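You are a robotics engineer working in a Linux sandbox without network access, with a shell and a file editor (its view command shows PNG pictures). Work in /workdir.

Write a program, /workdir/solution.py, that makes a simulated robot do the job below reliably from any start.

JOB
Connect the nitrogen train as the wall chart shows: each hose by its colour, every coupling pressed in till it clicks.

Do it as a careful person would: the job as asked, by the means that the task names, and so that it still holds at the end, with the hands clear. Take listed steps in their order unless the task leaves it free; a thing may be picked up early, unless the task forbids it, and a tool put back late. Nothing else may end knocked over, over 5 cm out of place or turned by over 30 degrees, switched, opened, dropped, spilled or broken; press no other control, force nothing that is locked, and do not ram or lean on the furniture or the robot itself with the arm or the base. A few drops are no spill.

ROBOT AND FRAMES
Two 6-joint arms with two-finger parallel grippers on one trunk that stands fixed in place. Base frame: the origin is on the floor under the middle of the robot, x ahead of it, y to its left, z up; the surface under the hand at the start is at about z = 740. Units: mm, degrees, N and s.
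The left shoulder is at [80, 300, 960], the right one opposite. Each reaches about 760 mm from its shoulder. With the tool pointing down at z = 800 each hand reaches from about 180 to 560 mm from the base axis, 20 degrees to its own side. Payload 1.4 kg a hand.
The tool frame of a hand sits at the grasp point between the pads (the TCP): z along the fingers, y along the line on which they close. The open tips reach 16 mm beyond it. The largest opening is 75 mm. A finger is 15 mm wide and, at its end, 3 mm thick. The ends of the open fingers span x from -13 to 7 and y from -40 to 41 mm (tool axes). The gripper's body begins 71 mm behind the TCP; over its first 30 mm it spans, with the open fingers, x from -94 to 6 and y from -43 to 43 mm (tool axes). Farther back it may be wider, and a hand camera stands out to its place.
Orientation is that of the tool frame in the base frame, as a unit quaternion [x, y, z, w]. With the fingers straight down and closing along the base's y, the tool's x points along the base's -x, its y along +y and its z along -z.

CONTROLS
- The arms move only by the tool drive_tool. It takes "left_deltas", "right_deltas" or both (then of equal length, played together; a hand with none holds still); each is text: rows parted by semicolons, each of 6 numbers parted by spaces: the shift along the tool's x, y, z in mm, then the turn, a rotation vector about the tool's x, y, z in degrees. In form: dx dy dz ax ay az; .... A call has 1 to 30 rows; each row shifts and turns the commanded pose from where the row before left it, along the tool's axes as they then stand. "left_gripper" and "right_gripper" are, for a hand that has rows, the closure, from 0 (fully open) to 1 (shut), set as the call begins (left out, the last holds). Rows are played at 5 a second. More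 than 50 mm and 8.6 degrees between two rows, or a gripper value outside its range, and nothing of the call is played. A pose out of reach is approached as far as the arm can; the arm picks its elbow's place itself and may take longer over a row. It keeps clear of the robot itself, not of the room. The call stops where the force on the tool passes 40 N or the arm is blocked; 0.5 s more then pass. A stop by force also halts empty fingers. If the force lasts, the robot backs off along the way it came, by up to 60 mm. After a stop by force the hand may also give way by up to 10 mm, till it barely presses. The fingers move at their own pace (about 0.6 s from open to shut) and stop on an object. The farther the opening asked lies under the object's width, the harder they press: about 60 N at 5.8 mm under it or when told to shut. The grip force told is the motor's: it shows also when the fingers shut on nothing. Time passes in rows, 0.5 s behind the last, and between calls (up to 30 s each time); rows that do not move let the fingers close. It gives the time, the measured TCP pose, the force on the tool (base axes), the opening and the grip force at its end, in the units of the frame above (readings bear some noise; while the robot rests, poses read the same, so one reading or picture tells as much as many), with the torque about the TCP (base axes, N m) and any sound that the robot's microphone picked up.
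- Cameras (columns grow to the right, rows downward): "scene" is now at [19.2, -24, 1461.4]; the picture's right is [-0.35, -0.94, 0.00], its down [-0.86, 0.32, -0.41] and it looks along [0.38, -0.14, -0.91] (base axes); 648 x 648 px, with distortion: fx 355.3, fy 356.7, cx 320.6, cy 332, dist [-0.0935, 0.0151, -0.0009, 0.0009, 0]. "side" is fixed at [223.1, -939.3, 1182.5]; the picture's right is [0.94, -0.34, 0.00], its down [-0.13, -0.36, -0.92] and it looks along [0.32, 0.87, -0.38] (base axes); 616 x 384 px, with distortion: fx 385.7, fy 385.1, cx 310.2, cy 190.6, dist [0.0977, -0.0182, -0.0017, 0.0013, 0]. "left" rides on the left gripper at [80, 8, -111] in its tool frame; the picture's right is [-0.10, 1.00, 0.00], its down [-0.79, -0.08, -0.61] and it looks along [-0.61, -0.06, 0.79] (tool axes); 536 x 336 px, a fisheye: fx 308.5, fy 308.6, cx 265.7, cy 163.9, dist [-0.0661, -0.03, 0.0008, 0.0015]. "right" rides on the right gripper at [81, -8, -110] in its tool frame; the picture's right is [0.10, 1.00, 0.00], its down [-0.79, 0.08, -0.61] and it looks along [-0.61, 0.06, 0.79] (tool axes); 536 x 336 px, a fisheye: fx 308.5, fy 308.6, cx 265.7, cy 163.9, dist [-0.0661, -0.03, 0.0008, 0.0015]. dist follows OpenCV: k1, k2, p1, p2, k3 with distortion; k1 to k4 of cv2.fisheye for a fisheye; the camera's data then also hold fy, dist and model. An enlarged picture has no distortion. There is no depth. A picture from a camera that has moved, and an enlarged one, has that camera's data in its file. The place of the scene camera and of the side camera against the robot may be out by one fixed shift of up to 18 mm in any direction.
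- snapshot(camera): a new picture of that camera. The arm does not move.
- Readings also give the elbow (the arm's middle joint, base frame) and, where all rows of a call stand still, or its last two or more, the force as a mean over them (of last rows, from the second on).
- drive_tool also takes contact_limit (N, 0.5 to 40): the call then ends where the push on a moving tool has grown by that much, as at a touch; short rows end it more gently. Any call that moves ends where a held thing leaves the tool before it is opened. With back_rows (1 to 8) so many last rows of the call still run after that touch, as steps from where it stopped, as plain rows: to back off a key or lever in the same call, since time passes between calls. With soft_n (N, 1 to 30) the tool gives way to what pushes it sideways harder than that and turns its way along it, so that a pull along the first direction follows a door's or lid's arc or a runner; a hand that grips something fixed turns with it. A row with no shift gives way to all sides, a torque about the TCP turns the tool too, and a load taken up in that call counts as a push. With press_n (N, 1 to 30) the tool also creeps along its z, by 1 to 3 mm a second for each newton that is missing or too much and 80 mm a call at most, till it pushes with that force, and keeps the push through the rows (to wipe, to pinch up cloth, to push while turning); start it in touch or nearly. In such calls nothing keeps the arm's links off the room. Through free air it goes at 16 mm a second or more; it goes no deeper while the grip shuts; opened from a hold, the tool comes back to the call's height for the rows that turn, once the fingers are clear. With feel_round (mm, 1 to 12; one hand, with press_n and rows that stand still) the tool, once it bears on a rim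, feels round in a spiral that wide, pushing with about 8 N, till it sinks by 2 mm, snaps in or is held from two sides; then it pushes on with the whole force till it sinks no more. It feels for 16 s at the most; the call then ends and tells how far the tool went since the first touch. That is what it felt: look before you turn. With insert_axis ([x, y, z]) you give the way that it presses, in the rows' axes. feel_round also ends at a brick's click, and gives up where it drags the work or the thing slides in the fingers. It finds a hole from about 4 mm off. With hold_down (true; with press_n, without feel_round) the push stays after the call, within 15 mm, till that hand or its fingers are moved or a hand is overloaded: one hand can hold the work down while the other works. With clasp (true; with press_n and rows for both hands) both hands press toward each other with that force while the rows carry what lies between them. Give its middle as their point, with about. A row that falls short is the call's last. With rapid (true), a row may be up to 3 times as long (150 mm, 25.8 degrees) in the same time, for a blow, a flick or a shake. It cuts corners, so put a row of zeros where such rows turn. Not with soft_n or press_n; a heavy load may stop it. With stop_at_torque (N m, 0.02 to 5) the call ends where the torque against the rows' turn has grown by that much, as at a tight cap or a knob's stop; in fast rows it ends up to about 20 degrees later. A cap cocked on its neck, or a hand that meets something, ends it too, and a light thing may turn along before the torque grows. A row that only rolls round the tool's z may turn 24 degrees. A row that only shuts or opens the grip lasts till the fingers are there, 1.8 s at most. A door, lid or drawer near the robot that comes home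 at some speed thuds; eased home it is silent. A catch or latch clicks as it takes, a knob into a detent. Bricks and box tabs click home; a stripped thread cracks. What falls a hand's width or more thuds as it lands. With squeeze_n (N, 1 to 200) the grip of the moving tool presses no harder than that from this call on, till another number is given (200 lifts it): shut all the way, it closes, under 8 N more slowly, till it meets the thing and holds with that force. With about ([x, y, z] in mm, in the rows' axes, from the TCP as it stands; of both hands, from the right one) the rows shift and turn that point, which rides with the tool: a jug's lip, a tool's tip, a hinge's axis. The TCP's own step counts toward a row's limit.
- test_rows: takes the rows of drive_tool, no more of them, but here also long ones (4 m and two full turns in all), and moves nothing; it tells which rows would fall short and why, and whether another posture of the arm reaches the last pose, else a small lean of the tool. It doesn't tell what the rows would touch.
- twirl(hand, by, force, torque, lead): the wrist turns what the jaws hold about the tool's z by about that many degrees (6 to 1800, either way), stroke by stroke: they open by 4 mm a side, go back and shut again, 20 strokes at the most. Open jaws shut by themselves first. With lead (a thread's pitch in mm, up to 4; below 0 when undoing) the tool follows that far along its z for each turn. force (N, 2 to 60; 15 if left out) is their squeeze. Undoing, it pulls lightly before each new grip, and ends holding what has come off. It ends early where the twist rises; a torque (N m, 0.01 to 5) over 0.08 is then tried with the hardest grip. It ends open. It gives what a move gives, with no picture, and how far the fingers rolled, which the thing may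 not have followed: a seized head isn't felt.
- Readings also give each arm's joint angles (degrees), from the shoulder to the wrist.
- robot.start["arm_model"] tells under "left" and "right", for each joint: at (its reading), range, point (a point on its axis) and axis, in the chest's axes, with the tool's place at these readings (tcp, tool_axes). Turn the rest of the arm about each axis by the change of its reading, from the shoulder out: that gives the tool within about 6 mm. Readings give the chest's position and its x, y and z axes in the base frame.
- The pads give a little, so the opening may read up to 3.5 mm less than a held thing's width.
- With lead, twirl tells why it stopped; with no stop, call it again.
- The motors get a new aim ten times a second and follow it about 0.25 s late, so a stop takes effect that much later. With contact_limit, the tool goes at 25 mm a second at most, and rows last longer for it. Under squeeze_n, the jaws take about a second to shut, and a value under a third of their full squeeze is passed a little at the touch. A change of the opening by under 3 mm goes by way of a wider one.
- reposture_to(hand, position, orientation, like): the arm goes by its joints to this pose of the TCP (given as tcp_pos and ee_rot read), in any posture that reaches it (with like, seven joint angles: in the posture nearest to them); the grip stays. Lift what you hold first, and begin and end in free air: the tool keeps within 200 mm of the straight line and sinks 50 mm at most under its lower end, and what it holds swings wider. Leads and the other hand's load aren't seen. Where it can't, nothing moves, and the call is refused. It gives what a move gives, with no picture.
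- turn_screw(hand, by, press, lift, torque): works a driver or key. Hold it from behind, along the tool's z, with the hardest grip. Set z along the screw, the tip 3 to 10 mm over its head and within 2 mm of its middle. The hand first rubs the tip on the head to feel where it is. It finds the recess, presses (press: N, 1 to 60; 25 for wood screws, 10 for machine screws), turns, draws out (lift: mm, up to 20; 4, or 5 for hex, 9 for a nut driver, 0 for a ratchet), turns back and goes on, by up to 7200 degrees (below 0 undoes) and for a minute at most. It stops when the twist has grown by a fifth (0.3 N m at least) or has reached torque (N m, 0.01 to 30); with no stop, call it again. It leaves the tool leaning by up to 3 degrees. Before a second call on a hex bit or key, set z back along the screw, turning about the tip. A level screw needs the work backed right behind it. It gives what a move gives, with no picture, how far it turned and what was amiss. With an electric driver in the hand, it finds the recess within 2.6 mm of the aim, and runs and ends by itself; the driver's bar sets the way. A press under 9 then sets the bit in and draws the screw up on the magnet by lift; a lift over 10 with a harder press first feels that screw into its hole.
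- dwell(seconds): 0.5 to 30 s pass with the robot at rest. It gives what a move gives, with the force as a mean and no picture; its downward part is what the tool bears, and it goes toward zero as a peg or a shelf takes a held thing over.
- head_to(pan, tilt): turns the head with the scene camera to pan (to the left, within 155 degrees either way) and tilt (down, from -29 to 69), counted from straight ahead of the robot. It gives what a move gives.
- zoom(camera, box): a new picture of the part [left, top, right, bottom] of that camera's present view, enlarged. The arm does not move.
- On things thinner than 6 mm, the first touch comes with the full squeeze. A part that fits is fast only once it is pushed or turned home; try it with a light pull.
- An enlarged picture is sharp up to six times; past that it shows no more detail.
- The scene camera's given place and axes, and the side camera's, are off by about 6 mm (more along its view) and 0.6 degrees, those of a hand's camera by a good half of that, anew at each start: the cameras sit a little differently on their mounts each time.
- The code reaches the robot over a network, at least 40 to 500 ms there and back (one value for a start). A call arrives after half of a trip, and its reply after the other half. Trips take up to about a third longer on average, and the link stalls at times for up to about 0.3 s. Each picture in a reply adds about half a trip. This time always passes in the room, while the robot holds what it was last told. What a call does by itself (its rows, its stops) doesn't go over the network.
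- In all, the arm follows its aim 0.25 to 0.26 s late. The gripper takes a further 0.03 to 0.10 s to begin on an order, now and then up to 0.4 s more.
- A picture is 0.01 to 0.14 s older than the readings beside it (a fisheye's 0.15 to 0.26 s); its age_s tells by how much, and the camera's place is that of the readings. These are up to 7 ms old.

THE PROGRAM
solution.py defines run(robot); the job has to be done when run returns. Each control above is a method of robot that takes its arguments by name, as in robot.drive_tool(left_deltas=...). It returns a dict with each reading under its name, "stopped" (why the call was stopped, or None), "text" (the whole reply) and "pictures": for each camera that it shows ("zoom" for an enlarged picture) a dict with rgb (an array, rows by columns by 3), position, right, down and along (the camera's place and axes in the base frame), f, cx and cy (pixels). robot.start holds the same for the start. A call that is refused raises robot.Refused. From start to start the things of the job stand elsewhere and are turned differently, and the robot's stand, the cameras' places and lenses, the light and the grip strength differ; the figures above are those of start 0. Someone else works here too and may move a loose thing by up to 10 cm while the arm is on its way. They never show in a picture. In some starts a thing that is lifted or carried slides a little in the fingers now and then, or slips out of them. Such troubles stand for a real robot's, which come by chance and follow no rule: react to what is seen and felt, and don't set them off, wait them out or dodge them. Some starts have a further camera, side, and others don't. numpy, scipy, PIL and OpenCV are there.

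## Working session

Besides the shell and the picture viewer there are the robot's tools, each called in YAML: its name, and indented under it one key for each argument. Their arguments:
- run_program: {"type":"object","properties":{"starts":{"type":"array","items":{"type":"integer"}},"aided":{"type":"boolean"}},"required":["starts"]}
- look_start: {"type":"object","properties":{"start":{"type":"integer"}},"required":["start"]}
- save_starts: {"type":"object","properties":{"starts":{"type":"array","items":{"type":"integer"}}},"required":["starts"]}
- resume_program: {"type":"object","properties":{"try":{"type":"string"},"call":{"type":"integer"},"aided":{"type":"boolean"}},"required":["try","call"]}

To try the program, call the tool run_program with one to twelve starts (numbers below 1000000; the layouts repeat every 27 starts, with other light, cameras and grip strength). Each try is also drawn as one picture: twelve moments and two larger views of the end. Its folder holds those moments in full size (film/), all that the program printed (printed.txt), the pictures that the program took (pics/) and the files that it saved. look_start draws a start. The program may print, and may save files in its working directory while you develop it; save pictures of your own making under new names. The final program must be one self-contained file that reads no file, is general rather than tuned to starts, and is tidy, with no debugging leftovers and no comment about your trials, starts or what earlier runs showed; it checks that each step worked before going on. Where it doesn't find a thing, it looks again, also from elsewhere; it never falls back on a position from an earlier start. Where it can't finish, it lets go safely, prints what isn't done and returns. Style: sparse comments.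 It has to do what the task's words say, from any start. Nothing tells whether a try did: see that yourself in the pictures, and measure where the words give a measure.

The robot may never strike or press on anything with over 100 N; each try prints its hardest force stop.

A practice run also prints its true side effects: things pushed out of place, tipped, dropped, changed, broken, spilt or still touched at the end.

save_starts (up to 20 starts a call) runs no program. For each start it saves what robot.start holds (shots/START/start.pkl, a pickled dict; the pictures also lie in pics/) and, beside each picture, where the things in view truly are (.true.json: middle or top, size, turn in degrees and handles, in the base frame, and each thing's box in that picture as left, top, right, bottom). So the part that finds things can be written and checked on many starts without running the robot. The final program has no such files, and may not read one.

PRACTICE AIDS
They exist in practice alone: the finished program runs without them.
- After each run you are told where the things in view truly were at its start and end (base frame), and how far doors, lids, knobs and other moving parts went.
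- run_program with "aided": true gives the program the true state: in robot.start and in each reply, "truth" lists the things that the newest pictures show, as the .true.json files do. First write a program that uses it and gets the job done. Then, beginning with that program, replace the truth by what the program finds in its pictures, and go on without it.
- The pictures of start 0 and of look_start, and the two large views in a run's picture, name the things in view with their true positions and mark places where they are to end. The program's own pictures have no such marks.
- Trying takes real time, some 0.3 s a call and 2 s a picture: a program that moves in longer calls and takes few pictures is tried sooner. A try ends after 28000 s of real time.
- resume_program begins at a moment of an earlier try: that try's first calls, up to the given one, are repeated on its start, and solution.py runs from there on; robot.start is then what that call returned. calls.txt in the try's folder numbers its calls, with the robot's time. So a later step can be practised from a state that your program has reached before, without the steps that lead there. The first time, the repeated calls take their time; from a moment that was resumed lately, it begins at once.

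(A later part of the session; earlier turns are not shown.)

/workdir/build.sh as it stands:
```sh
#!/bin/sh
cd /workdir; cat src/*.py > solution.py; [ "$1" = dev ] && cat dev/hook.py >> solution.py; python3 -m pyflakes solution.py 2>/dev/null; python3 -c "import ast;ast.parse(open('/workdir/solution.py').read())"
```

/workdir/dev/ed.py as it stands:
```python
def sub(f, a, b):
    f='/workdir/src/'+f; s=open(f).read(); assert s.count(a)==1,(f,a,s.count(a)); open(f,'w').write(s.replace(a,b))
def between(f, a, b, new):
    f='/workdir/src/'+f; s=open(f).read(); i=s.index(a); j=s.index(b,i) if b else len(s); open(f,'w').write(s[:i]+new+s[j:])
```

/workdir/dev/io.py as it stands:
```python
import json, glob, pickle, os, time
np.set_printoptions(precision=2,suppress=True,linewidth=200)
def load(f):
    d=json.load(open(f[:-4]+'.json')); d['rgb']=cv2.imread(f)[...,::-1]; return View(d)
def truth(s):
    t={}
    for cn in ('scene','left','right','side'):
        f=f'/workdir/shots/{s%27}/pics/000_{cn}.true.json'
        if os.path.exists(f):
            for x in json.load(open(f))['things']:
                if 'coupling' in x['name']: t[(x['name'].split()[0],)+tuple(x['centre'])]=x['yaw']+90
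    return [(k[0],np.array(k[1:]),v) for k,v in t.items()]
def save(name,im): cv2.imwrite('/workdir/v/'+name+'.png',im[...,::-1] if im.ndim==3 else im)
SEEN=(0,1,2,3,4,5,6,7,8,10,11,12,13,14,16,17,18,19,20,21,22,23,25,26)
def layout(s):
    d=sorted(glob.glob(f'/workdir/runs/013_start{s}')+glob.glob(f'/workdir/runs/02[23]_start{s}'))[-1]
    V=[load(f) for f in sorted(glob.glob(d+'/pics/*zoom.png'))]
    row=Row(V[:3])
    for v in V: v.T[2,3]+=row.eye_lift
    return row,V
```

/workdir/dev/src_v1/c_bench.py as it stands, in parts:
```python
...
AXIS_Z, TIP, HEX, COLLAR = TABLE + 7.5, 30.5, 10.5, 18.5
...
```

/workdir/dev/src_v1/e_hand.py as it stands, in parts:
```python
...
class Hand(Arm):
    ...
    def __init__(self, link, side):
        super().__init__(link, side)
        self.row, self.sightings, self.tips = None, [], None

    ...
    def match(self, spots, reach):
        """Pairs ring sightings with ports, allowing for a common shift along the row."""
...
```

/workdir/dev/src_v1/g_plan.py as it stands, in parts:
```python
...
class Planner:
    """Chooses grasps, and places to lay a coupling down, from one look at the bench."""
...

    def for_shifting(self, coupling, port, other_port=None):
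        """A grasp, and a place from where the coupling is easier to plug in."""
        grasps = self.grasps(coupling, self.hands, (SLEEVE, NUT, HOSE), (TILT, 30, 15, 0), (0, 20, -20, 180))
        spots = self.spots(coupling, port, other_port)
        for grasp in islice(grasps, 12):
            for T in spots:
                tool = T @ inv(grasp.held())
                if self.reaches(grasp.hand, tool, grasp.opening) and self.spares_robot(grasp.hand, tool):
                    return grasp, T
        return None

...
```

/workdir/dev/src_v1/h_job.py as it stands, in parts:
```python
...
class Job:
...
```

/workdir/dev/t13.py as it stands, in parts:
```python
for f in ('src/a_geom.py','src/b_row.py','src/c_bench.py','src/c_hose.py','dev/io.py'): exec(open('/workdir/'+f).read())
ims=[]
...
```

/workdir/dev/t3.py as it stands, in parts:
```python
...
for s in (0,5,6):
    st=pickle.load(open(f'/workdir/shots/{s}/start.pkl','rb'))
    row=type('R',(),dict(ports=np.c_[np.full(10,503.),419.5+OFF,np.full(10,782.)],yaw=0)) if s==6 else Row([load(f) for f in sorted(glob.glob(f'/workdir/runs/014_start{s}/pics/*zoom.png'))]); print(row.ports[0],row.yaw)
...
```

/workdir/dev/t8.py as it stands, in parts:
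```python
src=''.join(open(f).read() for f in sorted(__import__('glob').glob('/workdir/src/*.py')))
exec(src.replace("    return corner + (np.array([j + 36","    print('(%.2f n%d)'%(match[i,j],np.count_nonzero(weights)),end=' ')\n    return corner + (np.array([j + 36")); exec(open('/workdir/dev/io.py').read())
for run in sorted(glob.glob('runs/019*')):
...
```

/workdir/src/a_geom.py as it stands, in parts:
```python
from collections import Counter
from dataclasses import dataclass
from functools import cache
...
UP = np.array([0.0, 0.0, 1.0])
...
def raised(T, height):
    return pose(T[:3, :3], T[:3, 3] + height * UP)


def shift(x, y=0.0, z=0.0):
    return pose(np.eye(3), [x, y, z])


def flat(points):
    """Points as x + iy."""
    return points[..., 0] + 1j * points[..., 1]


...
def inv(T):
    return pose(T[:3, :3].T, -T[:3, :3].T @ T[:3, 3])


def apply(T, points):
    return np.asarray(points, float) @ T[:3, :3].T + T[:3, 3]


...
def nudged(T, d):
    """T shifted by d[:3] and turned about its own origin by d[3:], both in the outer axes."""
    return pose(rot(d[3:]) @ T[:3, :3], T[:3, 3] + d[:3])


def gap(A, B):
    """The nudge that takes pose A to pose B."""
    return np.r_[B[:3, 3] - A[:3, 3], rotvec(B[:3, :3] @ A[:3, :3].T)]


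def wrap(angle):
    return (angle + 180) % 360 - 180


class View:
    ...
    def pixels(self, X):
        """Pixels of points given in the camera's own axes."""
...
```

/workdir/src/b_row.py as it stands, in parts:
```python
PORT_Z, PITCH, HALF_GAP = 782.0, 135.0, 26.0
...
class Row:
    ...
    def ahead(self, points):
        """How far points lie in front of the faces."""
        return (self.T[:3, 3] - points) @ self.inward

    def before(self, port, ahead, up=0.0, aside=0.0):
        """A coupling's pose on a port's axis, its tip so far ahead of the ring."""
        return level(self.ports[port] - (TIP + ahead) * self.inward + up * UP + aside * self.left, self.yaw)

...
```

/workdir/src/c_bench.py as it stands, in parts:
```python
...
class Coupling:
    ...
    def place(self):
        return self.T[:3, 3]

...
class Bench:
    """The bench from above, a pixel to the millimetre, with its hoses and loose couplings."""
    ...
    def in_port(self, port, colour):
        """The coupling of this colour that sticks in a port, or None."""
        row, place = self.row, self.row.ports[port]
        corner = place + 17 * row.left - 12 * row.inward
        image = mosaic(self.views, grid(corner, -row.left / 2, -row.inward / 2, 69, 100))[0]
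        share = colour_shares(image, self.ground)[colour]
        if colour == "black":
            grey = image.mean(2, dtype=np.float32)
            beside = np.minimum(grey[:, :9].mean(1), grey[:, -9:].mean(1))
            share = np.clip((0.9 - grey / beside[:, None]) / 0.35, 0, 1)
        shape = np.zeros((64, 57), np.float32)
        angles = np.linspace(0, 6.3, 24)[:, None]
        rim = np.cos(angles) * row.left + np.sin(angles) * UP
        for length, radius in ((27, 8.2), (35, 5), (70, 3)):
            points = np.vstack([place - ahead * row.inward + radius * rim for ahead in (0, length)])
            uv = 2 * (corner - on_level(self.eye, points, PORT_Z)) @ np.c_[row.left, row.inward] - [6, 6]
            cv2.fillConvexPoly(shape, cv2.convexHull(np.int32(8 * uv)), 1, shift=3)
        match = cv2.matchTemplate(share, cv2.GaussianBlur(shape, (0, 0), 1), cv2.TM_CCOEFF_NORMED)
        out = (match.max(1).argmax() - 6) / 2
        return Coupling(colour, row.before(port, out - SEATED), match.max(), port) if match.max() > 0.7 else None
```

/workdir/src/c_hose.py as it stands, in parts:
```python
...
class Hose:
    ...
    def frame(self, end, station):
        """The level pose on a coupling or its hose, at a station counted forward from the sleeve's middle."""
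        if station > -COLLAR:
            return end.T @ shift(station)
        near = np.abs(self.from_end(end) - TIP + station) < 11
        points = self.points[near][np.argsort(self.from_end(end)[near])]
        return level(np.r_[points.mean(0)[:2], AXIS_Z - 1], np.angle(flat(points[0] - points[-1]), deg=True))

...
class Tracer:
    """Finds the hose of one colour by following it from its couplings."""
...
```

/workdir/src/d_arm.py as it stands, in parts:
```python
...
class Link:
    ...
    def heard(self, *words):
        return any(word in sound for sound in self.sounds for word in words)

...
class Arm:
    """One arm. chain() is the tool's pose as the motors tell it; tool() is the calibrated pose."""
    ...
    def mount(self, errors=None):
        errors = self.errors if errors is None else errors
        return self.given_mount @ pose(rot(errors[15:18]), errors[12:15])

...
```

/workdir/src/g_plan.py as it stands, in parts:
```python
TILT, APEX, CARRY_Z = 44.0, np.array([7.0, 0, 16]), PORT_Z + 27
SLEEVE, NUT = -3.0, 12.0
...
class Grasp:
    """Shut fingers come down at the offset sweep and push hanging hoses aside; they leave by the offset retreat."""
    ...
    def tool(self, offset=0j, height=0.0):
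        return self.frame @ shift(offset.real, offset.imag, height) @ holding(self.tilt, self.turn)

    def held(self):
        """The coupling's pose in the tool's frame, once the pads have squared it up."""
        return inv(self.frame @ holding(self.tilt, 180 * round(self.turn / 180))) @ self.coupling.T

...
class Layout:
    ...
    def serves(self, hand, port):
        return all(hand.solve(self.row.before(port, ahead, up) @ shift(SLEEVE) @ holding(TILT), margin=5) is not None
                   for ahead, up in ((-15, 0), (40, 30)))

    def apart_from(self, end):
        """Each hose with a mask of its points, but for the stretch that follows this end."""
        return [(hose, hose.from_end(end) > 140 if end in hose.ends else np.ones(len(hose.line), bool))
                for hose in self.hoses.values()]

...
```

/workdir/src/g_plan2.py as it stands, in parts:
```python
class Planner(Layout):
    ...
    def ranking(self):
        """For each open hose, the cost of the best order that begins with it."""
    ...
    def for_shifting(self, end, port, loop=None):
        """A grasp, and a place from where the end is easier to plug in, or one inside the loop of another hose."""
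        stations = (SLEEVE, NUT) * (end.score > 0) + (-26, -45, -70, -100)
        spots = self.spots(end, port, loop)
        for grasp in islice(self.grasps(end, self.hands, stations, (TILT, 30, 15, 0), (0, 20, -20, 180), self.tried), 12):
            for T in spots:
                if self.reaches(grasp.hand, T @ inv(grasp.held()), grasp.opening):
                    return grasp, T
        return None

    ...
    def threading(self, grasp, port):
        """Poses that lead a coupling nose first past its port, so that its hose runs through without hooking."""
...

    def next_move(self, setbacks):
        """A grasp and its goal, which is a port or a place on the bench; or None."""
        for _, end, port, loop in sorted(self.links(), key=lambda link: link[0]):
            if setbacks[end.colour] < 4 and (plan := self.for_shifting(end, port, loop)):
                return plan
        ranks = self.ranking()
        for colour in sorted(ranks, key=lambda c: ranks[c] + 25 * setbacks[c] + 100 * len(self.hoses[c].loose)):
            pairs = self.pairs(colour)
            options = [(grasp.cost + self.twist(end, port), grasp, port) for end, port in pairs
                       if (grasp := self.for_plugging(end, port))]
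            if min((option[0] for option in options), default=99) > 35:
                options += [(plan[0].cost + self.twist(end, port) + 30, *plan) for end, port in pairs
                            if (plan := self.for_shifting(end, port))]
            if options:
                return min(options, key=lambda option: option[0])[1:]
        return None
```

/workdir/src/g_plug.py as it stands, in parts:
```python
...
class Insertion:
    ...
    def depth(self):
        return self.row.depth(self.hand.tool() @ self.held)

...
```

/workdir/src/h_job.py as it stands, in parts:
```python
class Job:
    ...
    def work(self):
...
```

```bash
cd /workdir && mv src/g_plan.py src/f_grasp.py && mv src/g_plan2.py src/g_plan.py && python3 - <<'EOF'
exec(open('/workdir/dev/ed.py').read())
sub('a_geom.py','from dataclasses import dataclass','from contextlib import suppress\nfrom dataclasses import dataclass')
sub('e_hand.py','self.row, self.sightings, self.tips = None, [], None','self.row, self.sightings, self.tips, self.finds = None, [], None, []')
sub('c_bench.py','"""The coupling of this colour that sticks in a port, or None."""','"""A coupling of this colour in a port, as deep as fits best; its score tells whether it is there."""')
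sub('c_bench.py',', match.max(), port) if match.max() > 0.7 else None',', match.max(), port)')
sub('g_plan.py','''    def for_shifting(''','''    def for_pressing(self, end):
        hands = [hand for hand in self.hands if self.serves(hand, end.port)]
        hands.sort(key=lambda hand: -hand.sign * end.place[1])
        return Grasp(hands[0], end, SLEEVE, end.T @ shift(SLEEVE)) if hands else None

    def for_shifting(''')
sub('g_plan.py','''    def next_move(''','''    def lift(self, grasp, z):
        """The poses by which a coupling comes out from under hanging hoses and up to a height."""
        poses = [grasp.tool(grasp.retreat, 4) @ grasp.held()]
        back = max(0, 65 - self.row.ahead(poses[0][:3, 3])) if z > PORT_Z else 0
        return poses + [nudged(poses[0], np.r_[(z - poses[0][2, 3]) * UP - back * self.row.inward, 0, 0, 0])]

    def route_to_port(self, grasp, port):
        return [*self.lift(grasp, CARRY_Z), *self.threading(grasp, port),
                self.row.before(port, 30, CARRY_Z - PORT_Z), self.row.before(port, 26, -6)]

    def route_to_spot(self, grasp, spot):
        way = np.linspace(flat(grasp.coupling.place), flat(spot[:3, 3]), 12)[:, None]
        hanging = np.concatenate([hose.points[mask & (hose.points[:, 2] >= 755)]
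                                  for hose, mask in self.apart_from(grasp.coupling)])
        z = CARRY_Z if np.any(np.abs(way - flat(hanging)) < 35) else AXIS_Z + 24
        return [*self.lift(grasp, z), raised(spot, z - AXIS_Z), raised(spot, 2)]

    def next_move(''')
EOF
./build.sh; ls runs | tail -30; sed -n 1,60p runs/020_start0/log.txt | cut -c1-220
```

```text
013_start6
013_start8
014_start0
014_start5
014_start6
015_start5
015_start6
016_start0
016_start1
017_start0
018_start0
019_start0
019_start1
019_start2
020_start0
021_start0
022_start10
022_start12
022_start13
022_start14
022_start3
022_start6
022_start7
023_start17
023_start18
023_start22
023_start23
023_start25
023_start26
024_start0
[25 28s] calib left True 8 [3, 4, 3, 7, 5, 1, 2, 4] [-0.2  0.5  0.6  0.3 -0.4  2.4 11.  18.1  3.1 -3.6 -1.7 -3.4  0.3 -1.8  3.3  0.1 -0.   0.1]
[42 53s] calib right True 8 [2, 4, 4, 8, 5, 4, 2, 4] [-0.4  0.1  0.8  3.7  0.3 -0.4 25.  16.8 -4.6 -3.9  1.2 -5.6  2.2  3.1 -1.8 -0.3  0.1  0. ]
[46 58s] scene offset [ 4.9 15.   0. ]
[46 58s] SURVEY 1 blu(135,92,0|0.99) blu(134,42,0|0.99) red(44,133,-14|0.98) red(32,182,-12|0.97) yel(121,-244,24|0.99) yel(102,-290,24|0.99) gre(83,-96,-26|0.98) gre(61,-51,-24|0.97) bla(78,-439,24|0.95) bla(100,-395,26
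[86 58s] PLUG right yellow y-244 st-3 tilt44 turn0 open32 clutter0 cost-5 sweep None 4
[89 70s]    seen 0.99 [-0.9  0.4  0. ] -1.5 err before [ 1.3 -0.5 -0.5 -2.  -1. ] after [ 2.3 -0.7 -0.5 -0.5 -1. ]
[93 76s]    grip 15.1 F [-1.0, -0.3, 1.7] true-nominal [ 2.7 -0.1  0.6] yaw -1 pitch 1
[100 85s]    settle 3 [-1.5  0.9  0.1] load [-0.  -0.2 -0.2 -0.1 -0.1 -0.2] true-nominal [ 0.   0.5 -0.3] yaw -0 pitch 0
[105 91s]    INSERT 4 (0, 0) False [-0.2 -0. ] 3N:1.1/1 12N:2.2/1 0N:-0.4/1
[112 97s]    settle 6 [-1.8 -0.4  0.4] load [-0.  -0.7 -0.3 -0.1  0.2 -0.2] true-nominal [-0.6  0.9 -0.6] yaw -0 pitch 0
[117 104s]    INSERT 4 (0, 3) False [-0.8  1.6] 3N:1.2/1 12N:2.4/1 0N:-0.7/-0
[119 105s]    settle 1 [0.4 0.8 0.9] load [-0.  -0.3 -0.  -0.3 -0.  -0.2] true-nominal [1.1 1.5 0.4] yaw 0 pitch -2
[124 112s]    INSERT 4 (0, -3) False [-0.3 -0.2] 3N:1.1/1 12N:2.3/1 0N:-1.2/-0
[127 114s]    settle 2 [-0.1 -0.5 -0.1] load [-0.  -0.5 -0.2 -0.2  0.1 -0.2] true-nominal [ 0.6 -0.1 -0.6] yaw -0 pitch -2
[132 120s]    INSERT 4 (3, 0) False [-1.2  1.4] 3N:1.4/1 12N:2.5/1 0N:-0.3/-0
[139 127s]    settle 6 [-2.2 -0.2  0.8] load [-0.1 -0.2  0.2 -0.5 -0.3 -0.1] true-nominal [-0.2  1.4  0.2] yaw 0 pitch 0
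[143 134s]   ! snap None []
[143 134s]    INSERT 4 (-3, 0) True [-0.   0.6] 3N:2.2/2 12N:9.2/8 21N:12.3/13
[149 142s] SURVEY 2 blu(135,92,0|0.99) blu(134,42,0|0.99) red(44,133,-14|0.98) red(32,182,-14|0.97) yel(96,-235,-54|0.97) gre(83,-96,-26|0.98) gre(61,-51,-24|0.97) bla(78,-439,24|0.95) bla(101,-395,26|0.95)
[187 142s] PLUG right yellow y-235 st-3 tilt44 turn0 open32 clutter0 cost-5 sweep None 7
[190 154s]    seen 0.99 [-1.9  0.8  0. ] 1.0 err before [-0.9  0.4 -0.5  1.  -0. ] after [ 1.  -0.4 -0.5  0.  -0. ]
[193 159s]    grip 15.0 F [-0.7, 1.8, 1.2] true-nominal [-1.2  1.9 -0.8] yaw 1 pitch -0
[195 162s]    locate 3 [ 0.9  1.7  0.7  0.2 -0.   0. ]
[202 169s]    settle 6 [-0.1  0.  -0.6] load [ 0.  -0.2 -0.3  0.7  0.  -0.5] true-nominal [-1.9 -0.7 -0.4] yaw 0 pitch -8
[206 177s]   ! snap None []
[206 177s]    INSERT 7 (0, 0) True [1.  1.6] 3N:4.2/2 12N:9.9/7 21N:14.8/13
[212 183s] SURVEY 3 blu(135,92,0|0.99) blu(134,42,0|0.99) red(45,133,-14|0.98) red(32,182,-14|0.97) gre(61,-51,-24|0.97) gre(84,-96,-26|0.93) bla(78,-439,24|0.95) bla(101,-395,28|0.95)
[250 183s] PLUG right black y-395 st-3 tilt44 turn0 open32 clutter0 cost-8 sweep None 6
[253 195s]    seen 0.89 [-2.5 -1.5  0. ] 2.5 err before [ 1.7 -1.1 -0.5 -1.  -1. ] after [ 4.2 -0.1 -0.5 -3.5 -1. ]
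[256 200s]    grip 15.1 F [-0.2, -0.6, 0.7] true-nominal [ 1.   0.6 -0.3] yaw 1 pitch -1
[260 206s]    settle 1 [-0.   0.6 -0.9] load [ 0.2  0.6 -0.4  0.1  0.1  0. ] true-nominal [-1.1  0.8  0. ] yaw 1 pitch -0
[265 213s]    INSERT 6 (0, 0) False [ 0.6 -2.2] 3N:2.8/1 12N:3.9/1 0N:1.5/-0
[266 214s]    settle 0 [-1.5  0.7  0.5] load [-0.  -0.2 -0.4  0.1 -0.2  0. ] true-nominal [-2.6  0.7 -0.6] yaw 1 pitch 0
[271 221s]    INSERT 6 (0, 3) False [-0.8 -0.1] 3N:3.1/1 12N:4.3/1 0N:1.9/1
[273 222s]    settle 1 [-1.1 -0.7 -0. ] load [-0.  -0.1 -0.1 -0.2 -0.2  0.1] true-nominal [-2.1  0.9 -0.1] yaw 0 pitch 0
[278 229s]    INSERT 6 (0, -3) False [-0.8 -0.5] 3N:2.8/1 12N:4.0/1 0N:2.0/-0
[280 231s]    settle 1 [ 0.4 -0.1  1. ] load [ 0.4 -0.4 -0.2 -0.2  0.4 -0. ] true-nominal [-1.5  1.4  0.3] yaw 0 pitch -2
[285 238s]    INSERT 6 (3, 0) False [-0.2  0.8] 3N:3.2/1 12N:4.3/1 0N:1.4/-1
[286 239s]    settle 0 [-1.9 -0.   0.5] load [ 0.4 -0.2  0.1 -1.2  0.4 -0. ] true-nominal [-2.2  1.4 -0.3] yaw -0 pitch -1
[290 247s]   ! snap None []
[290 247s]    INSERT 6 (-3, 0) True [0.5 2.4] 3N:3.9/1 12N:11.5/8 21N:15.0/13
[296 255s] SURVEY 4 blu(135,92,0|0.99) blu(134,42,0|0.99) red(44,133,-14|0.98) red(32,182,-12|0.97) gre(61,-52,-28|0.97) gre(84,-96,-26|0.93) bla(88,-360,-48|0.96)
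[332 255s] PLUG right black y-360 st-3 tilt44 turn0 open32 clutter0 cost-7 sweep None 9
[335 266s]    seen 0.91 [-1.7 -0.4  0. ] 0.0 err before [ 0.8  0.2 -0.5  1.  -0. ] after [ 2.5  0.7 -0.5  1.  -0. ]
[338 271s]    grip 15.0 F [0.8, -0.4, 1.0] true-nominal [ 2.1  1.4 -0.1] yaw 0 pitch 0
[343 278s]    settle 0 [-0.8 -0.6  0.6] load [ 0.3 -0.2  0.2 -0.6  0.6 -0.2] true-nominal [ 2.2  0.9 -1. ] yaw 0 pitch -7
[348 285s]    INSERT 9 (0, 0) False [ 4.1 -1.8] 3N:0.8/1 12N:1.6/1 0N:-3.8/-2
[351 288s]    settle 2 [-0.8 -0.1  0.9] load [-0.1 -0.2 -0.7 -0.4  0.2 -0.7] true-nominal [ 2.   2.3 -1.9] yaw 0 pitch -9
[356 294s]    INSERT 9 (0, 3) False [0.4 0.4] 3N:1.6/1 12N:4.7/4 0N:1.5/4
[361 298s]    settle 4 [0.5 0.2 0. ] load [-0.1  0.3 -0.5 -0.6 -0.  -0.3] true-nominal [ 1.8  1.1 -1.3] yaw 0 pitch -7
[366 305s]    INSERT 9 (0, -3) False [ 2.8 -3.5] 3N:0.4/0 12N:1.7/1 0N:-1.5/0
[368 306s]    settle 1 [-0.4  0.5 -0.5] load [ 0.  -0.2 -0.2 -0.6  0.2 -0.3] true-nominal [ 1.7  0.8 -1.8] yaw 0 pitch -7
[373 313s]    INSERT 9 (3, 0) False [2.3 0.9] 3N:0.6/0 12N:2.1/1 0N:-1.4/0
[377 316s]    settle 3 [-1.9  0.3 -0.1] load [-0.   0.  -0.5  0.3  0.2 -0.6] true-nominal [ 1.3  0.8 -1.4] yaw -1 pitch -6
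[381 324s]   ! snap None []
[381 324s]    INSERT 9 (-3, 0) True [2.8 0.4] 3N:1.8/2 12N:8.8/8 21N:11.4/13
[387 330s] SURVEY 5 blu(135,92,0|0.99) blu(134,42,0|0.99) red(45,133,-14|0.98) red(32,182,-12|0.97) gre(61,-51,-24|0.97) gre(84,-96,-26|0.93)
[423 330s] PLUG right green y-96 st-3 tilt44 turn0 open32 clutter0 cost-2 sweep 32 8
[426 344s]    seen 0.99 [-1.1  1.1  0. ] 1.0 err before [-0.4  0.1 -0.5  0.  -1. ] after [ 0.6 -1.2 -0.5 -1.  -1. ]
[436 357s]    settle 6 [-0.9 -0.6  0.7] load [ 1.3  1.   0.4  0.7 -3.9 -0.1]
```

```bash
cd /workdir && cat > dev/hook.py <<'EOF'


# ---- dev logging ----
import pickle, time, os, sys
np.set_printoptions(precision=1, suppress=True, linewidth=200)
DEV = dict(truth=[], n=0, shots=[], job=None, off=np.zeros(3), benches=[], notes=[])
def _true(colour, near):
    c = [t for t in DEV['truth'] if t['name'] == colour + ' coupling']
    if not c: return None
    t = min(c, key=lambda t: np.linalg.norm(np.array(t['centre']) + DEV['off'] - near))
    return np.r_[np.array(t['centre']) + DEV['off'], wrap(t['yaw'] + 90), t['tilt'] - 90]
LOG = open('log.txt', 'w', buffering=1)
_print = print
def print(*a, **k): _print(*a, file=LOG)
def _say(*a): print('[%d %.0fs]' % (DEV['n'], DEV['job'].link.now['time']), *a)
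def _wrap(cls, name, after=None, before=None):
    f = getattr(cls, name)
    def g(self, *a, **k):
        if before: before(self, *a, **k)
        n = DEV['n']; r = f(self, *a, **k); DEV['calls'] = DEV['n'] - n
        if after: after(self, r, *a, **k)
        return r
    setattr(cls, name, g)
def _call(self, r, name, **k):
    DEV['n'] += 1
    if r.get('truth'): DEV['truth'] = r['truth']
    if r.get('stopped') or 'out of reach' in r['text'] and name != 'test_rows' or r.get('heard') not in (None, '', 'snap'):
        _say('  !', r.get('heard'), r.get('stopped'), [v for k, v in r.items() if 'out of reach' in k])
def _state(self, *a, **k):
    j = DEV['job']
    hands = [{a: (list(b) if isinstance(b, list) else b) for a, b in h.__dict__.items() if a not in ('link', 'row', 'whole')} for h in j.hands]
    g = DEV.get('g')
    DEV.setdefault('states', {})[DEV['n']] = dict(hands=hands, row=j.row and dict(j.row.__dict__), off=DEV['off'],
        job={a: (b.copy() if hasattr(b, 'copy') else b) for a, b in j.__dict__.items() if a not in ('link', 'hands', 'row', 'whole')},
        whole=getattr(j, 'whole', None) and j.whole.__dict__,
        g=g and dict(g.__dict__, hand=g.hand.side, coupling=dict(g.coupling.__dict__)))
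def _make(cls, d):
    o = cls.__new__(cls); o.__dict__.update(d); return o
def restore(robot, run, n):
    st = pickle.load(open('/workdir/shots/%d/start.pkl' % (int(run.split('start')[1]) % 27), 'rb'))
    S = pickle.load(open('/workdir/runs/%s/states.pkl' % run, 'rb'))[n]
    now = robot.start; job = DEV['job'] = Job(type('R', (), dict(start=st))); job.link.robot, job.link.now = robot, now
    job.__dict__.update(S['job']); job.row = _make(Row, S['row']); job.whole = _make(View, S['whole']); DEV['n'] = n; DEV['off'] = S['off']; DEV['benches'].append(0)
    DEV['truth'] = now.get('truth', [])
    for h, d in zip(job.hands, S['hands']): h.__dict__.update(d); h.row = job.row
    if S['g']: DEV['g'] = _make(Grasp, dict(S['g'], hand=job.hands[S['g']['hand'] == 'right'], coupling=_make(Coupling, S['g']['coupling'])))
    return job
_wrap(Link, '__call__', _call, _state)
def _rowxy(row, c): x, y, _ = apply(inv(row.T), c.place); return -x, y, wrap(c.heading - row.yaw)
def draw(p, g=None, route=()):
    im = p.bench.image.copy(); px = lambda P: np.int32(16 * p.bench.pixels(P))
    for h in p.hoses.values():
        for q in px(h.line)[::2]: cv2.circle(im, tuple(map(int, q)), 12, (255, 255, 255), -1, cv2.LINE_AA, 4)
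    if g:
        P = flat(np.array([g.frame[:3, 3]] + [T[:3, 3] for T in route]))
        cv2.polylines(im, [px(P)], False, (255, 0, 255), 1, cv2.LINE_AA, 4); cv2.circle(im, tuple(map(int, px(P)[0])), 160, (255, 0, 255), 1, cv2.LINE_AA, 4)
        if len(route): cv2.polylines(im, [px(flat(apply(route[-1], [[-18, 0, 0], [30, 0, 0]])))], False, (0, 255, 255), 2, cv2.LINE_AA, 4)
        if g.sweep is not None: cv2.polylines(im, [px(flat(apply(g.frame, [[0, 0, 0], [g.sweep.real, g.sweep.imag, 0]])))], False, (255, 128, 0), 2, cv2.LINE_AA, 4)
    return im
def _bench(g=None, route=()):
    im = draw(DEV['p'], g, route); cv2.putText(im, str(len(DEV['benches'])), (130, 325), 0, 0.9, (255, 255, 0), 2)
    cv2.imwrite('bench%02d.jpg' % len(DEV['benches']), im[..., ::-1])
def _survey(self, p, *a):
    ends = [c for h in p.hoses.values() for c in h.ends]; loose = [c for c in ends if c.port is None]
    if not DEV['benches'] and DEV['truth']:
        for _ in range(2):
            DEV['off'][:2] += np.median([(c.place + 6 * c.T[:3, 0] - _true(c.colour, c.place)[:3])[:2] for c in loose], 0)
    DEV['benches'].append(0); DEV['p'] = p; _bench()
    _say('SURVEY', len(DEV['benches']), ' '.join('%s(%.0f,%.0f,%.0f%s)' % (c.colour[:3], *_rowxy(self.row, c), '|%.2f' % c.score if c.score < 0.8 else '') for c in loose),
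         ' '.join('%d:%.1f' % (c.port, self.row.depth(c.T)) + ('|%.2f' % c.score if c.score < 0.75 else '') for c in ends if c.port is not None),
         'MISSING %s' % (set(self.wanted) - set(p.hoses)) if len(p.hoses) < 5 else '')
_wrap(Job, 'survey', _survey)
def _c(z): return 'None' if z is None else '(%.0f,%.0f)' % (z.real, z.imag)
def _g(g): return '%s %s(%.0f,%.0f,%.0f) st%.0f tilt%.0f turn%.0f open%.0f cost%.0f sweep %s retreat %s' % (g.hand.side, g.coupling.colour, *_rowxy(g.hand.row, g.coupling), g.station, g.tilt, g.turn, g.opening, g.cost, _c(g.sweep), _c(g.retreat))
def _perform(self, g, action, *a):
    route = next((x for x in a if isinstance(x, list)), ()); DEV['g'] = g; _bench(g, route); DEV['pull'] = []; DEV['pr'] = []
    DEV['notes'].append(action.__name__[:2] + g.coupling.colour[:3])
    _say(action.__name__.upper(), _g(g), *[x for x in a if not isinstance(x, list)], 'route', len(route))
_wrap(Job, 'perform', before=_perform)
def _inhand(hand):
    g = DEV['g']; B = hand.tool() @ g.held(); t = _true(g.coupling.colour, B[:3, 3])
    if t is None: return ''
    return 'true-nom', inv(B)[:3, :3] @ (t[:3] - apply(B, [6, 0, 0])), 'yaw %.0f pitch %.0f' % (wrap(t[3] - np.degrees(np.arctan2(B[1, 0], B[0, 0]))), -t[4] - np.degrees(np.arcsin(B[2, 0])))
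def _settle(self, miss, T, tol, point=(0, 0, 0), **k):
    DEV['miss'] = miss
    if np.any(np.abs(miss) > 2 * np.array(tol)): _say('   settle', DEV['calls'], miss, 'load', self.load)
_wrap(Arm, 'settle', _settle)
_wrap(Arm, 'grip', lambda self, w, o, **k: o == 0 and _say('   grip', w, 'miss', DEV['miss'], *_inhand(self)))
_wrap(Arm, 'weigh', lambda self, r: DEV.setdefault('pull', []).append(self.pull))
_haul = Arm.haul
def haul(self, *a):
    DEV['pull'] = []
    try: _haul(self, *a)
    finally: _say('   haul', np.array(DEV['pull']), *_inhand(self))
Arm.haul = haul
def _press(self, r, *stages):
    DEV['pr'].append('%.0fN:%.1f' % (max(F for T, F in stages), r))
_wrap(Insertion, 'push', _press)
def _probe(self, tried):
    _say('   probe', self.port, '%.1f,%.1f -> %.1f,%.1f' % (self.offset.real, self.offset.imag, tried.real, tried.imag), ' '.join(DEV['pr']), 'pull %.1f' % DEV['p0'], *DEV['h0'], 'SNAP' * self.hand.link.heard('snap')); DEV['pr'] = []
def _p0(self): DEV['p0'] = self.hand.pull; DEV['h0'] = _inhand(self.hand)
_wrap(Insertion, 'probe', _probe, _p0)
_wrap(Job, 'press_in', lambda self, r, g: _say('   pressed', ' '.join(DEV['pr']), self.link.sounds))
def _seen(self, c, view):
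    d = gap(np.eye(4), inv(self.T) @ c.T)[[0, 1, 5]]
    if c.score < 0.75 or np.any(np.abs(d) > [4, 2.5, 6]): _say('   seen %.2f' % c.score, d)
_wrap(Coupling, 'seen_in', _seen)
_wrap(Hand, 'calibrate', lambda self, ok, shots: _say('calib', self.side, ok, len(shots), [len(s[0]) for s in self.sightings], self.errors))
_wrap(Hand, 'locate', lambda self, v: np.abs(self.local).max() > 2.5 and _say('   locate', len(self.sightings[-1][0]), self.local))
def finish(job, t):
    sys.stdout.flush(); pickle.dump(DEV['states'], open('states.pkl', 'wb'))
    for f in (_say, _print): f('clicked', len(job.clicked), 'setbacks', {k: v for k, v in job.setbacks.items() if v}, 'steps', len(DEV['notes']), 'real', round(time.time() - t))
def run(robot):
    job = DEV['job'] = Job(robot); t = time.time()
    try: job.work()
    finally: finish(job, t)
EOF
cat > dev/t16.py <<'EOF'
# first planner move on all layouts, offline
import glob, sys, os
os.chdir('/tmp')
for f in sorted(glob.glob('/workdir/src/*.py'))+['/workdir/dev/hook.py','/workdir/dev/io.py']: exec(open(f).read())
print=_print
Arm.spares_robot=lambda self,T: (T@self.mount())[0,3]>193 or (T@self.mount())[2,3]>800
W={"blue": (0, 2), "red": (1, 3), "yellow": (4, 7), "green": (5, 8), "black": (6, 9)}
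ims=[]
for s in ([int(a) for a in sys.argv[1:]] or SEEN):
    row,V=layout(s); B=Bench(V[-3:],row)
    st=pickle.load(open(f'/workdir/shots/{s}/start.pkl','rb')); job=Job(type('R',(),dict(start=st)))
    for h in job.hands: h.row=row
    H={k:Tracer(B,k).hose([]) for k in W}; t=time.time()
    p=Planner(B,H,W,job.hands,[]); g,goal=p.next_move(Counter()); route=p.route_to_spot(g,goal) if np.ndim(goal) else p.route_to_port(g,goal)
    print(s,'x%.0f'%row.T[0,3],_g(g),'SPOT' if np.ndim(goal) else goal,len(route),{k[:3]:round(v) for k,v in p.ranking().items()},'t%.1f'%(time.time()-t))
    im=draw(p,g,route); cv2.putText(im,str(s),(140,330),0,0.8,(255,255,0),2); ims.append(im[:,110:-110])
ims=[cv2.resize(i,None,fx=0.7,fy=0.7,interpolation=cv2.INTER_AREA) for i in ims]; ims+=[ims[0]*0]*(-len(ims)%3)
for k in range(0,len(ims),12): save('ab'[k//12],np.vstack([np.hstack(ims[i:i+3]) for i in range(k,min(k+12,len(ims)),3)]))
EOF
python3 dev/t16.py
```

```text
0 x466 left blue(135,-110,2) st-3 tilt44 turn-18 open36 cost9 sweep None retreat (0,0) 0 4 {'blu': 20, 'red': 82, 'yel': 39, 'gre': 20, 'bla': 55} t0.2Traceback (most recent call last):
  File "/workdir/dev/t16.py", line 14, in <module>
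    p=Planner(B,H,W,job.hands,[]); g,goal=p.next_move(Counter()); route=p.route_to_spot(g,goal) if np.ndim(goal) else p.route_to_port(g,goal)
                                          ~~~~~~~~~~~^^^^^^^^^^^
  File "<string>", line 189, in next_move
  File "<string>", line 93, in for_shifting
TypeError: can't multiply sequence by non-int of type 'numpy.bool'
```

```bash
cd /workdir && python3 - <<'EOF'
exec(open('/workdir/dev/ed.py').read())
sub('g_plan.py','stations = (SLEEVE, NUT) * (end.score > 0) + (-26, -45, -70, -100)','stations = ((SLEEVE, NUT) if end.score else ()) + (-26, -45, -70, -100)')
EOF
python3 dev/t16.py
```

```text
0 x466 left blue(135,-110,2) st-3 tilt44 turn-18 open36 cost9 sweep None retreat (0,0) 0 4 {'blu': 20, 'red': 82, 'yel': 39, 'gre': 20, 'bla': 55} t0.2
1 x503 left blue(56,-237,26) st-3 tilt44 turn0 open32 cost-1 sweep None retreat (0,0) SPOT 4 {'blu': 38, 'red': 130, 'yel': 126, 'gre': 38, 'bla': 69} t0.2
2 x528 left blue(86,-218,33) st-3 tilt44 turn0 open32 cost-2 sweep None retreat (0,0) SPOT 4 {'blu': 35, 'red': 40, 'yel': 48, 'gre': 35, 'bla': 435} t0.2
3 x518 right green(74,-286,-18) st-3 tilt44 turn0 open32 cost-1 sweep None retreat (0,0) 8 4 {'blu': 256, 'red': 102, 'yel': 80, 'gre': 28, 'bla': 61} t0.2
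4 x480 left green(130,-276,-42) st-3 tilt44 turn0 open32 cost-1 sweep None retreat (0,0) SPOT 4 {'blu': 32, 'red': 29, 'yel': 29, 'gre': 39, 'bla': 39} t0.2
5 x553 left blue(81,-162,16) st-3 tilt44 turn0 open32 cost-2 sweep None retreat (0,0) 0 4 {'blu': 555, 'red': 556, 'yel': 787, 'gre': 787, 'bla': 555} t0.2
6 x502 left blue(89,-169,22) st-3 tilt44 turn0 open32 cost-4 sweep None retreat (0,0) 0 4 {'blu': 11, 'red': 12, 'yel': 11, 'gre': 31, 'bla': 106} t0.2
7 x454 left blue(140,-155,38) st-3 tilt44 turn0 open32 cost-3 sweep None retreat (0,0) 0 4 {'blu': 35, 'red': 37, 'yel': 140, 'gre': 35, 'bla': 159} t0.2
8 x469 left blue(96,-161,52) st1 tilt44 turn0 open25 cost5 sweep None retreat (0,0) 2 4 {'blu': 21, 'red': 21, 'yel': 36, 'gre': 21, 'bla': 60} t1.5
10 x460 left red(95,-38,2) st-3 tilt44 turn0 open32 cost-3 sweep None retreat (0,0) 3 4 {'blu': 26, 'red': 23, 'yel': 115, 'gre': 23, 'bla': 56} t0.2
11 x556 left red(29,9,14) st-3 tilt44 turn0 open32 cost-5 sweep None retreat (0,0) 3 4 {'blu': 368, 'red': 26, 'yel': 26, 'gre': 29, 'bla': 68} t0.2
12 x449 left red(59,-45,-4) st-3 tilt44 turn0 open32 cost-6 sweep None retreat (0,0) 3 4 {'blu': 71, 'red': 38, 'yel': 46, 'gre': 38, 'bla': 145} t0.2
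13 x531 left blue(57,-171,16) st-3 tilt44 turn0 open32 cost-2 sweep None retreat (0,0) 0 4 {'blu': 53, 'red': 106, 'yel': 507, 'gre': 244, 'bla': 53} t0.2
14 x467 left blue(89,-196,-46) st-3 tilt44 turn0 open32 cost-1 sweep None retreat (0,0) 0 4 {'blu': 24, 'red': 121, 'yel': 228, 'gre': 24, 'bla': 55} t0.2
16 x461 left blue(39,-215,-28) st-3 tilt44 turn0 open32 cost0 sweep None retreat (0,0) 0 4 {'blu': 28, 'red': 126, 'yel': 28, 'gre': 28, 'bla': 58} t0.2
17 x508 right yellow(79,-431,-8) st-3 tilt44 turn0 open25 cost3 sweep None retreat (0,0) SPOT 4 {'blu': 133, 'red': 120, 'yel': 126, 'gre': 120, 'bla': 148} t0.2
18 x469 right yellow(70,-478,28) st-3 tilt44 turn0 open32 cost-3 sweep None retreat (0,0) SPOT 4 {'blu': 189, 'red': 100, 'yel': 100, 'gre': 187, 'bla': 194} t0.9
19 x520 right black(164,-578,1) st12 tilt44 turn0 open25 cost16 sweep None retreat (0,0) SPOT 4 {'blu': 36, 'red': 45, 'yel': 43, 'gre': 36, 'bla': 147} t0.2
20 x559 left red(45,-30,32) st-3 tilt44 turn0 open32 cost-4 sweep None retreat (0,0) 3 4 {'blu': 124, 'red': 122, 'yel': 122, 'gre': 123, 'bla': 158} t0.2
21 x455 left blue(74,-170,14) st-3 tilt44 turn0 open32 cost-3 sweep None retreat (0,0) 0 4 {'blu': 20, 'red': 25, 'yel': 25, 'gre': 20, 'bla': 50} t0.2
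22 x505 right black(87,-555,-22) st-3 tilt44 turn0 open32 cost-5 sweep None retreat (0,0) SPOT 4 {'blu': 144, 'red': 144, 'yel': 144, 'gre': 144, 'bla': 285} t0.9
23 x470 right green(47,-397,14) st-3 tilt44 turn0 open32 cost-2 sweep None retreat (0,0) SPOT 4 {'blu': 123, 'red': 243, 'yel': 123, 'gre': 123, 'bla': 695} t0.2
25 x517 left blue(34,-225,-22) st-3 tilt44 turn0 open32 cost-1 sweep None retreat (0,0) 0 4 {'blu': 219, 'red': 506, 'yel': 232, 'gre': 219, 'bla': 255} t0.2
26 x471 left red(138,-77,-12) st-3 tilt44 turn0 open32 cost-4 sweep None retreat (0,0) 3 4 {'blu': 211, 'red': 211, 'yel': 574, 'gre': 467, 'bla': 211} t0.2
```

View /workdir/v/a.png

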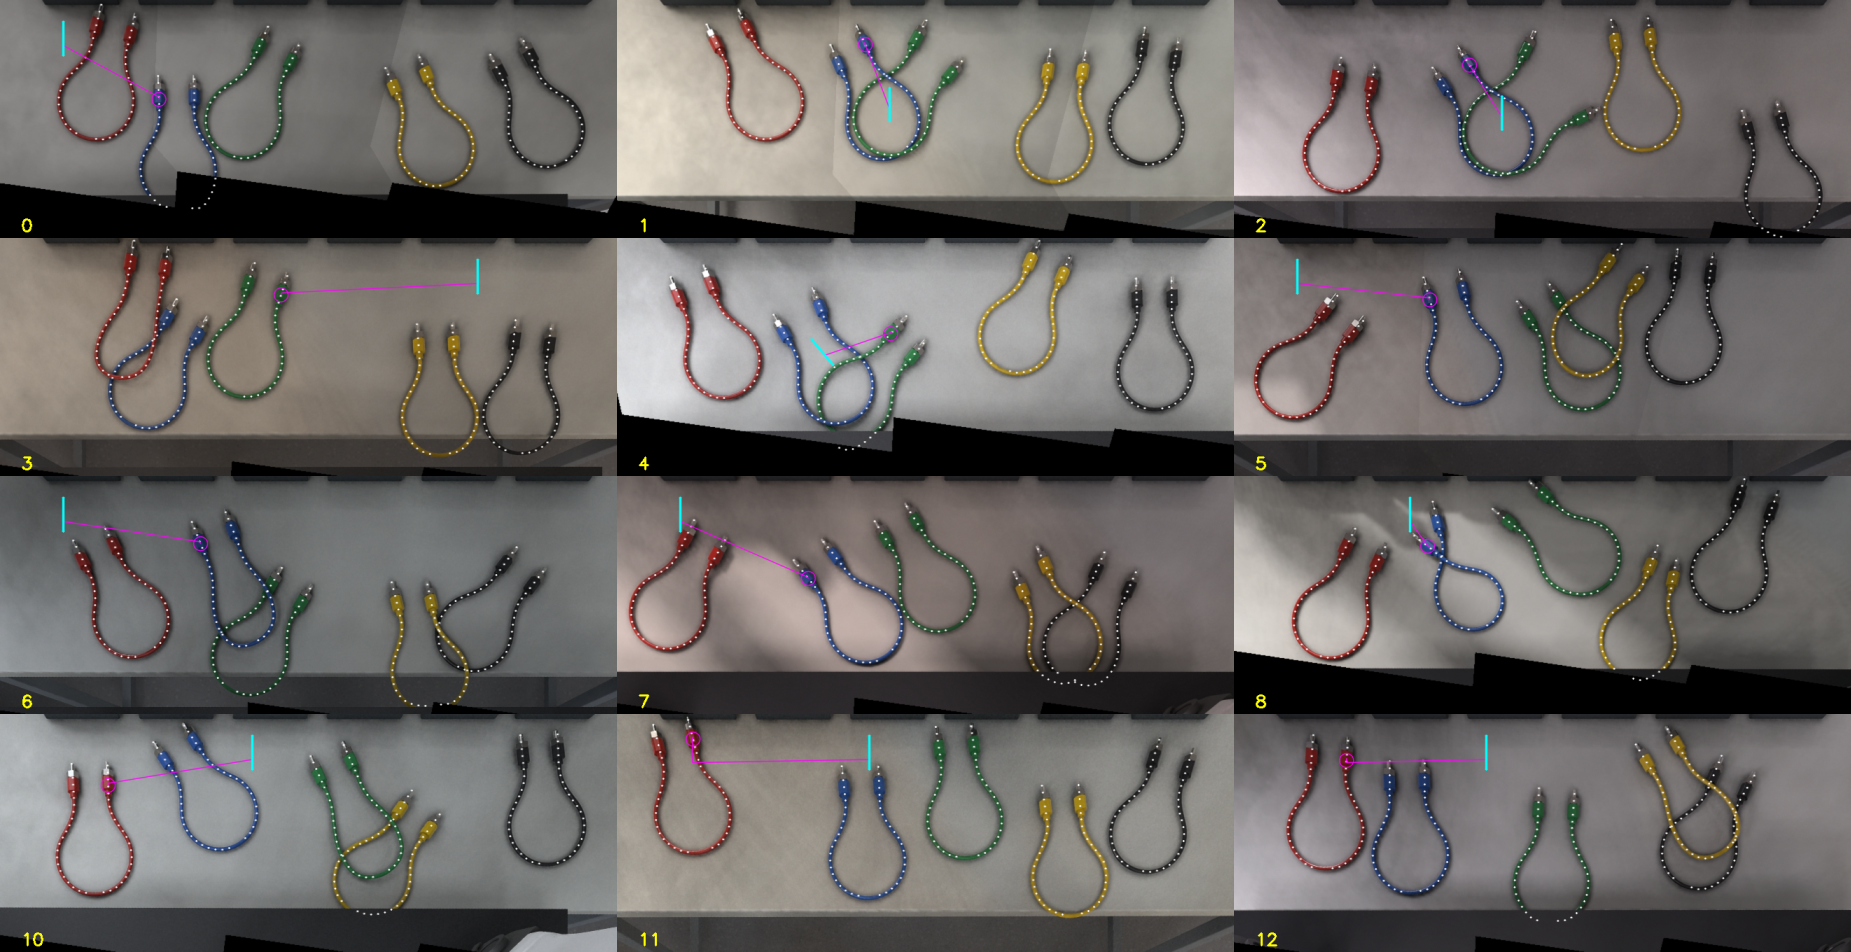

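View /workdir/v/b.png

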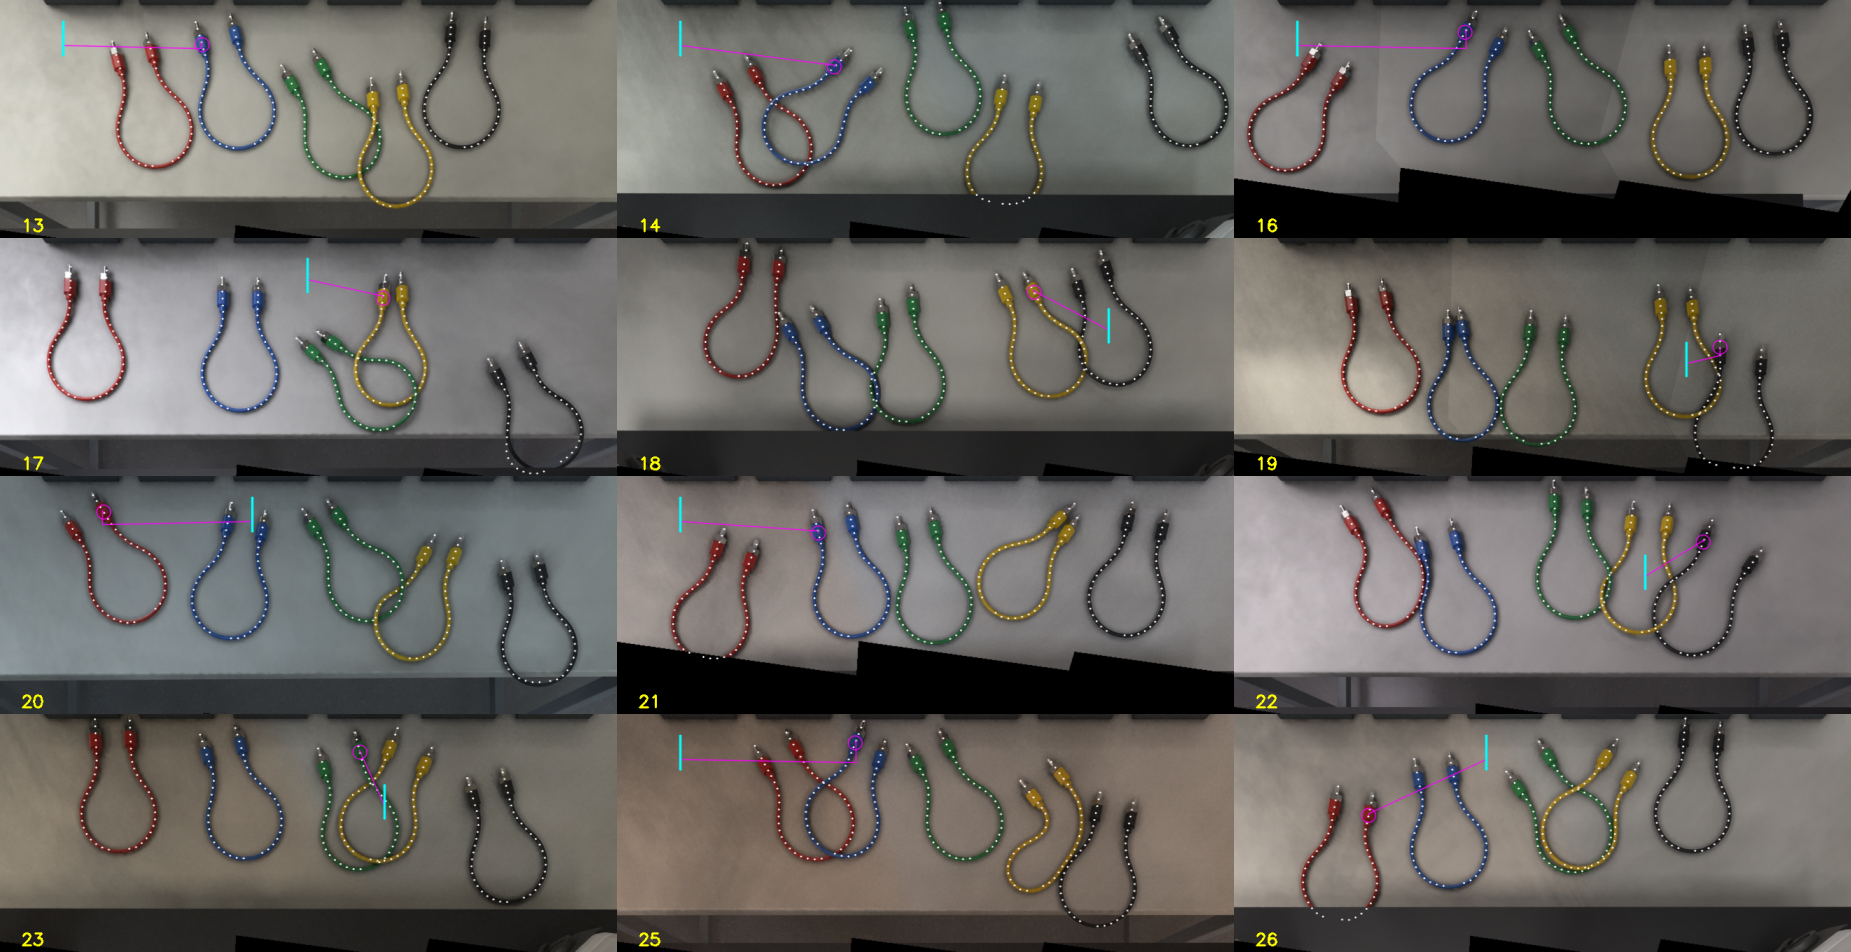

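```bash
cd /workdir && ./build.sh dev
```

```text
(no output)
```

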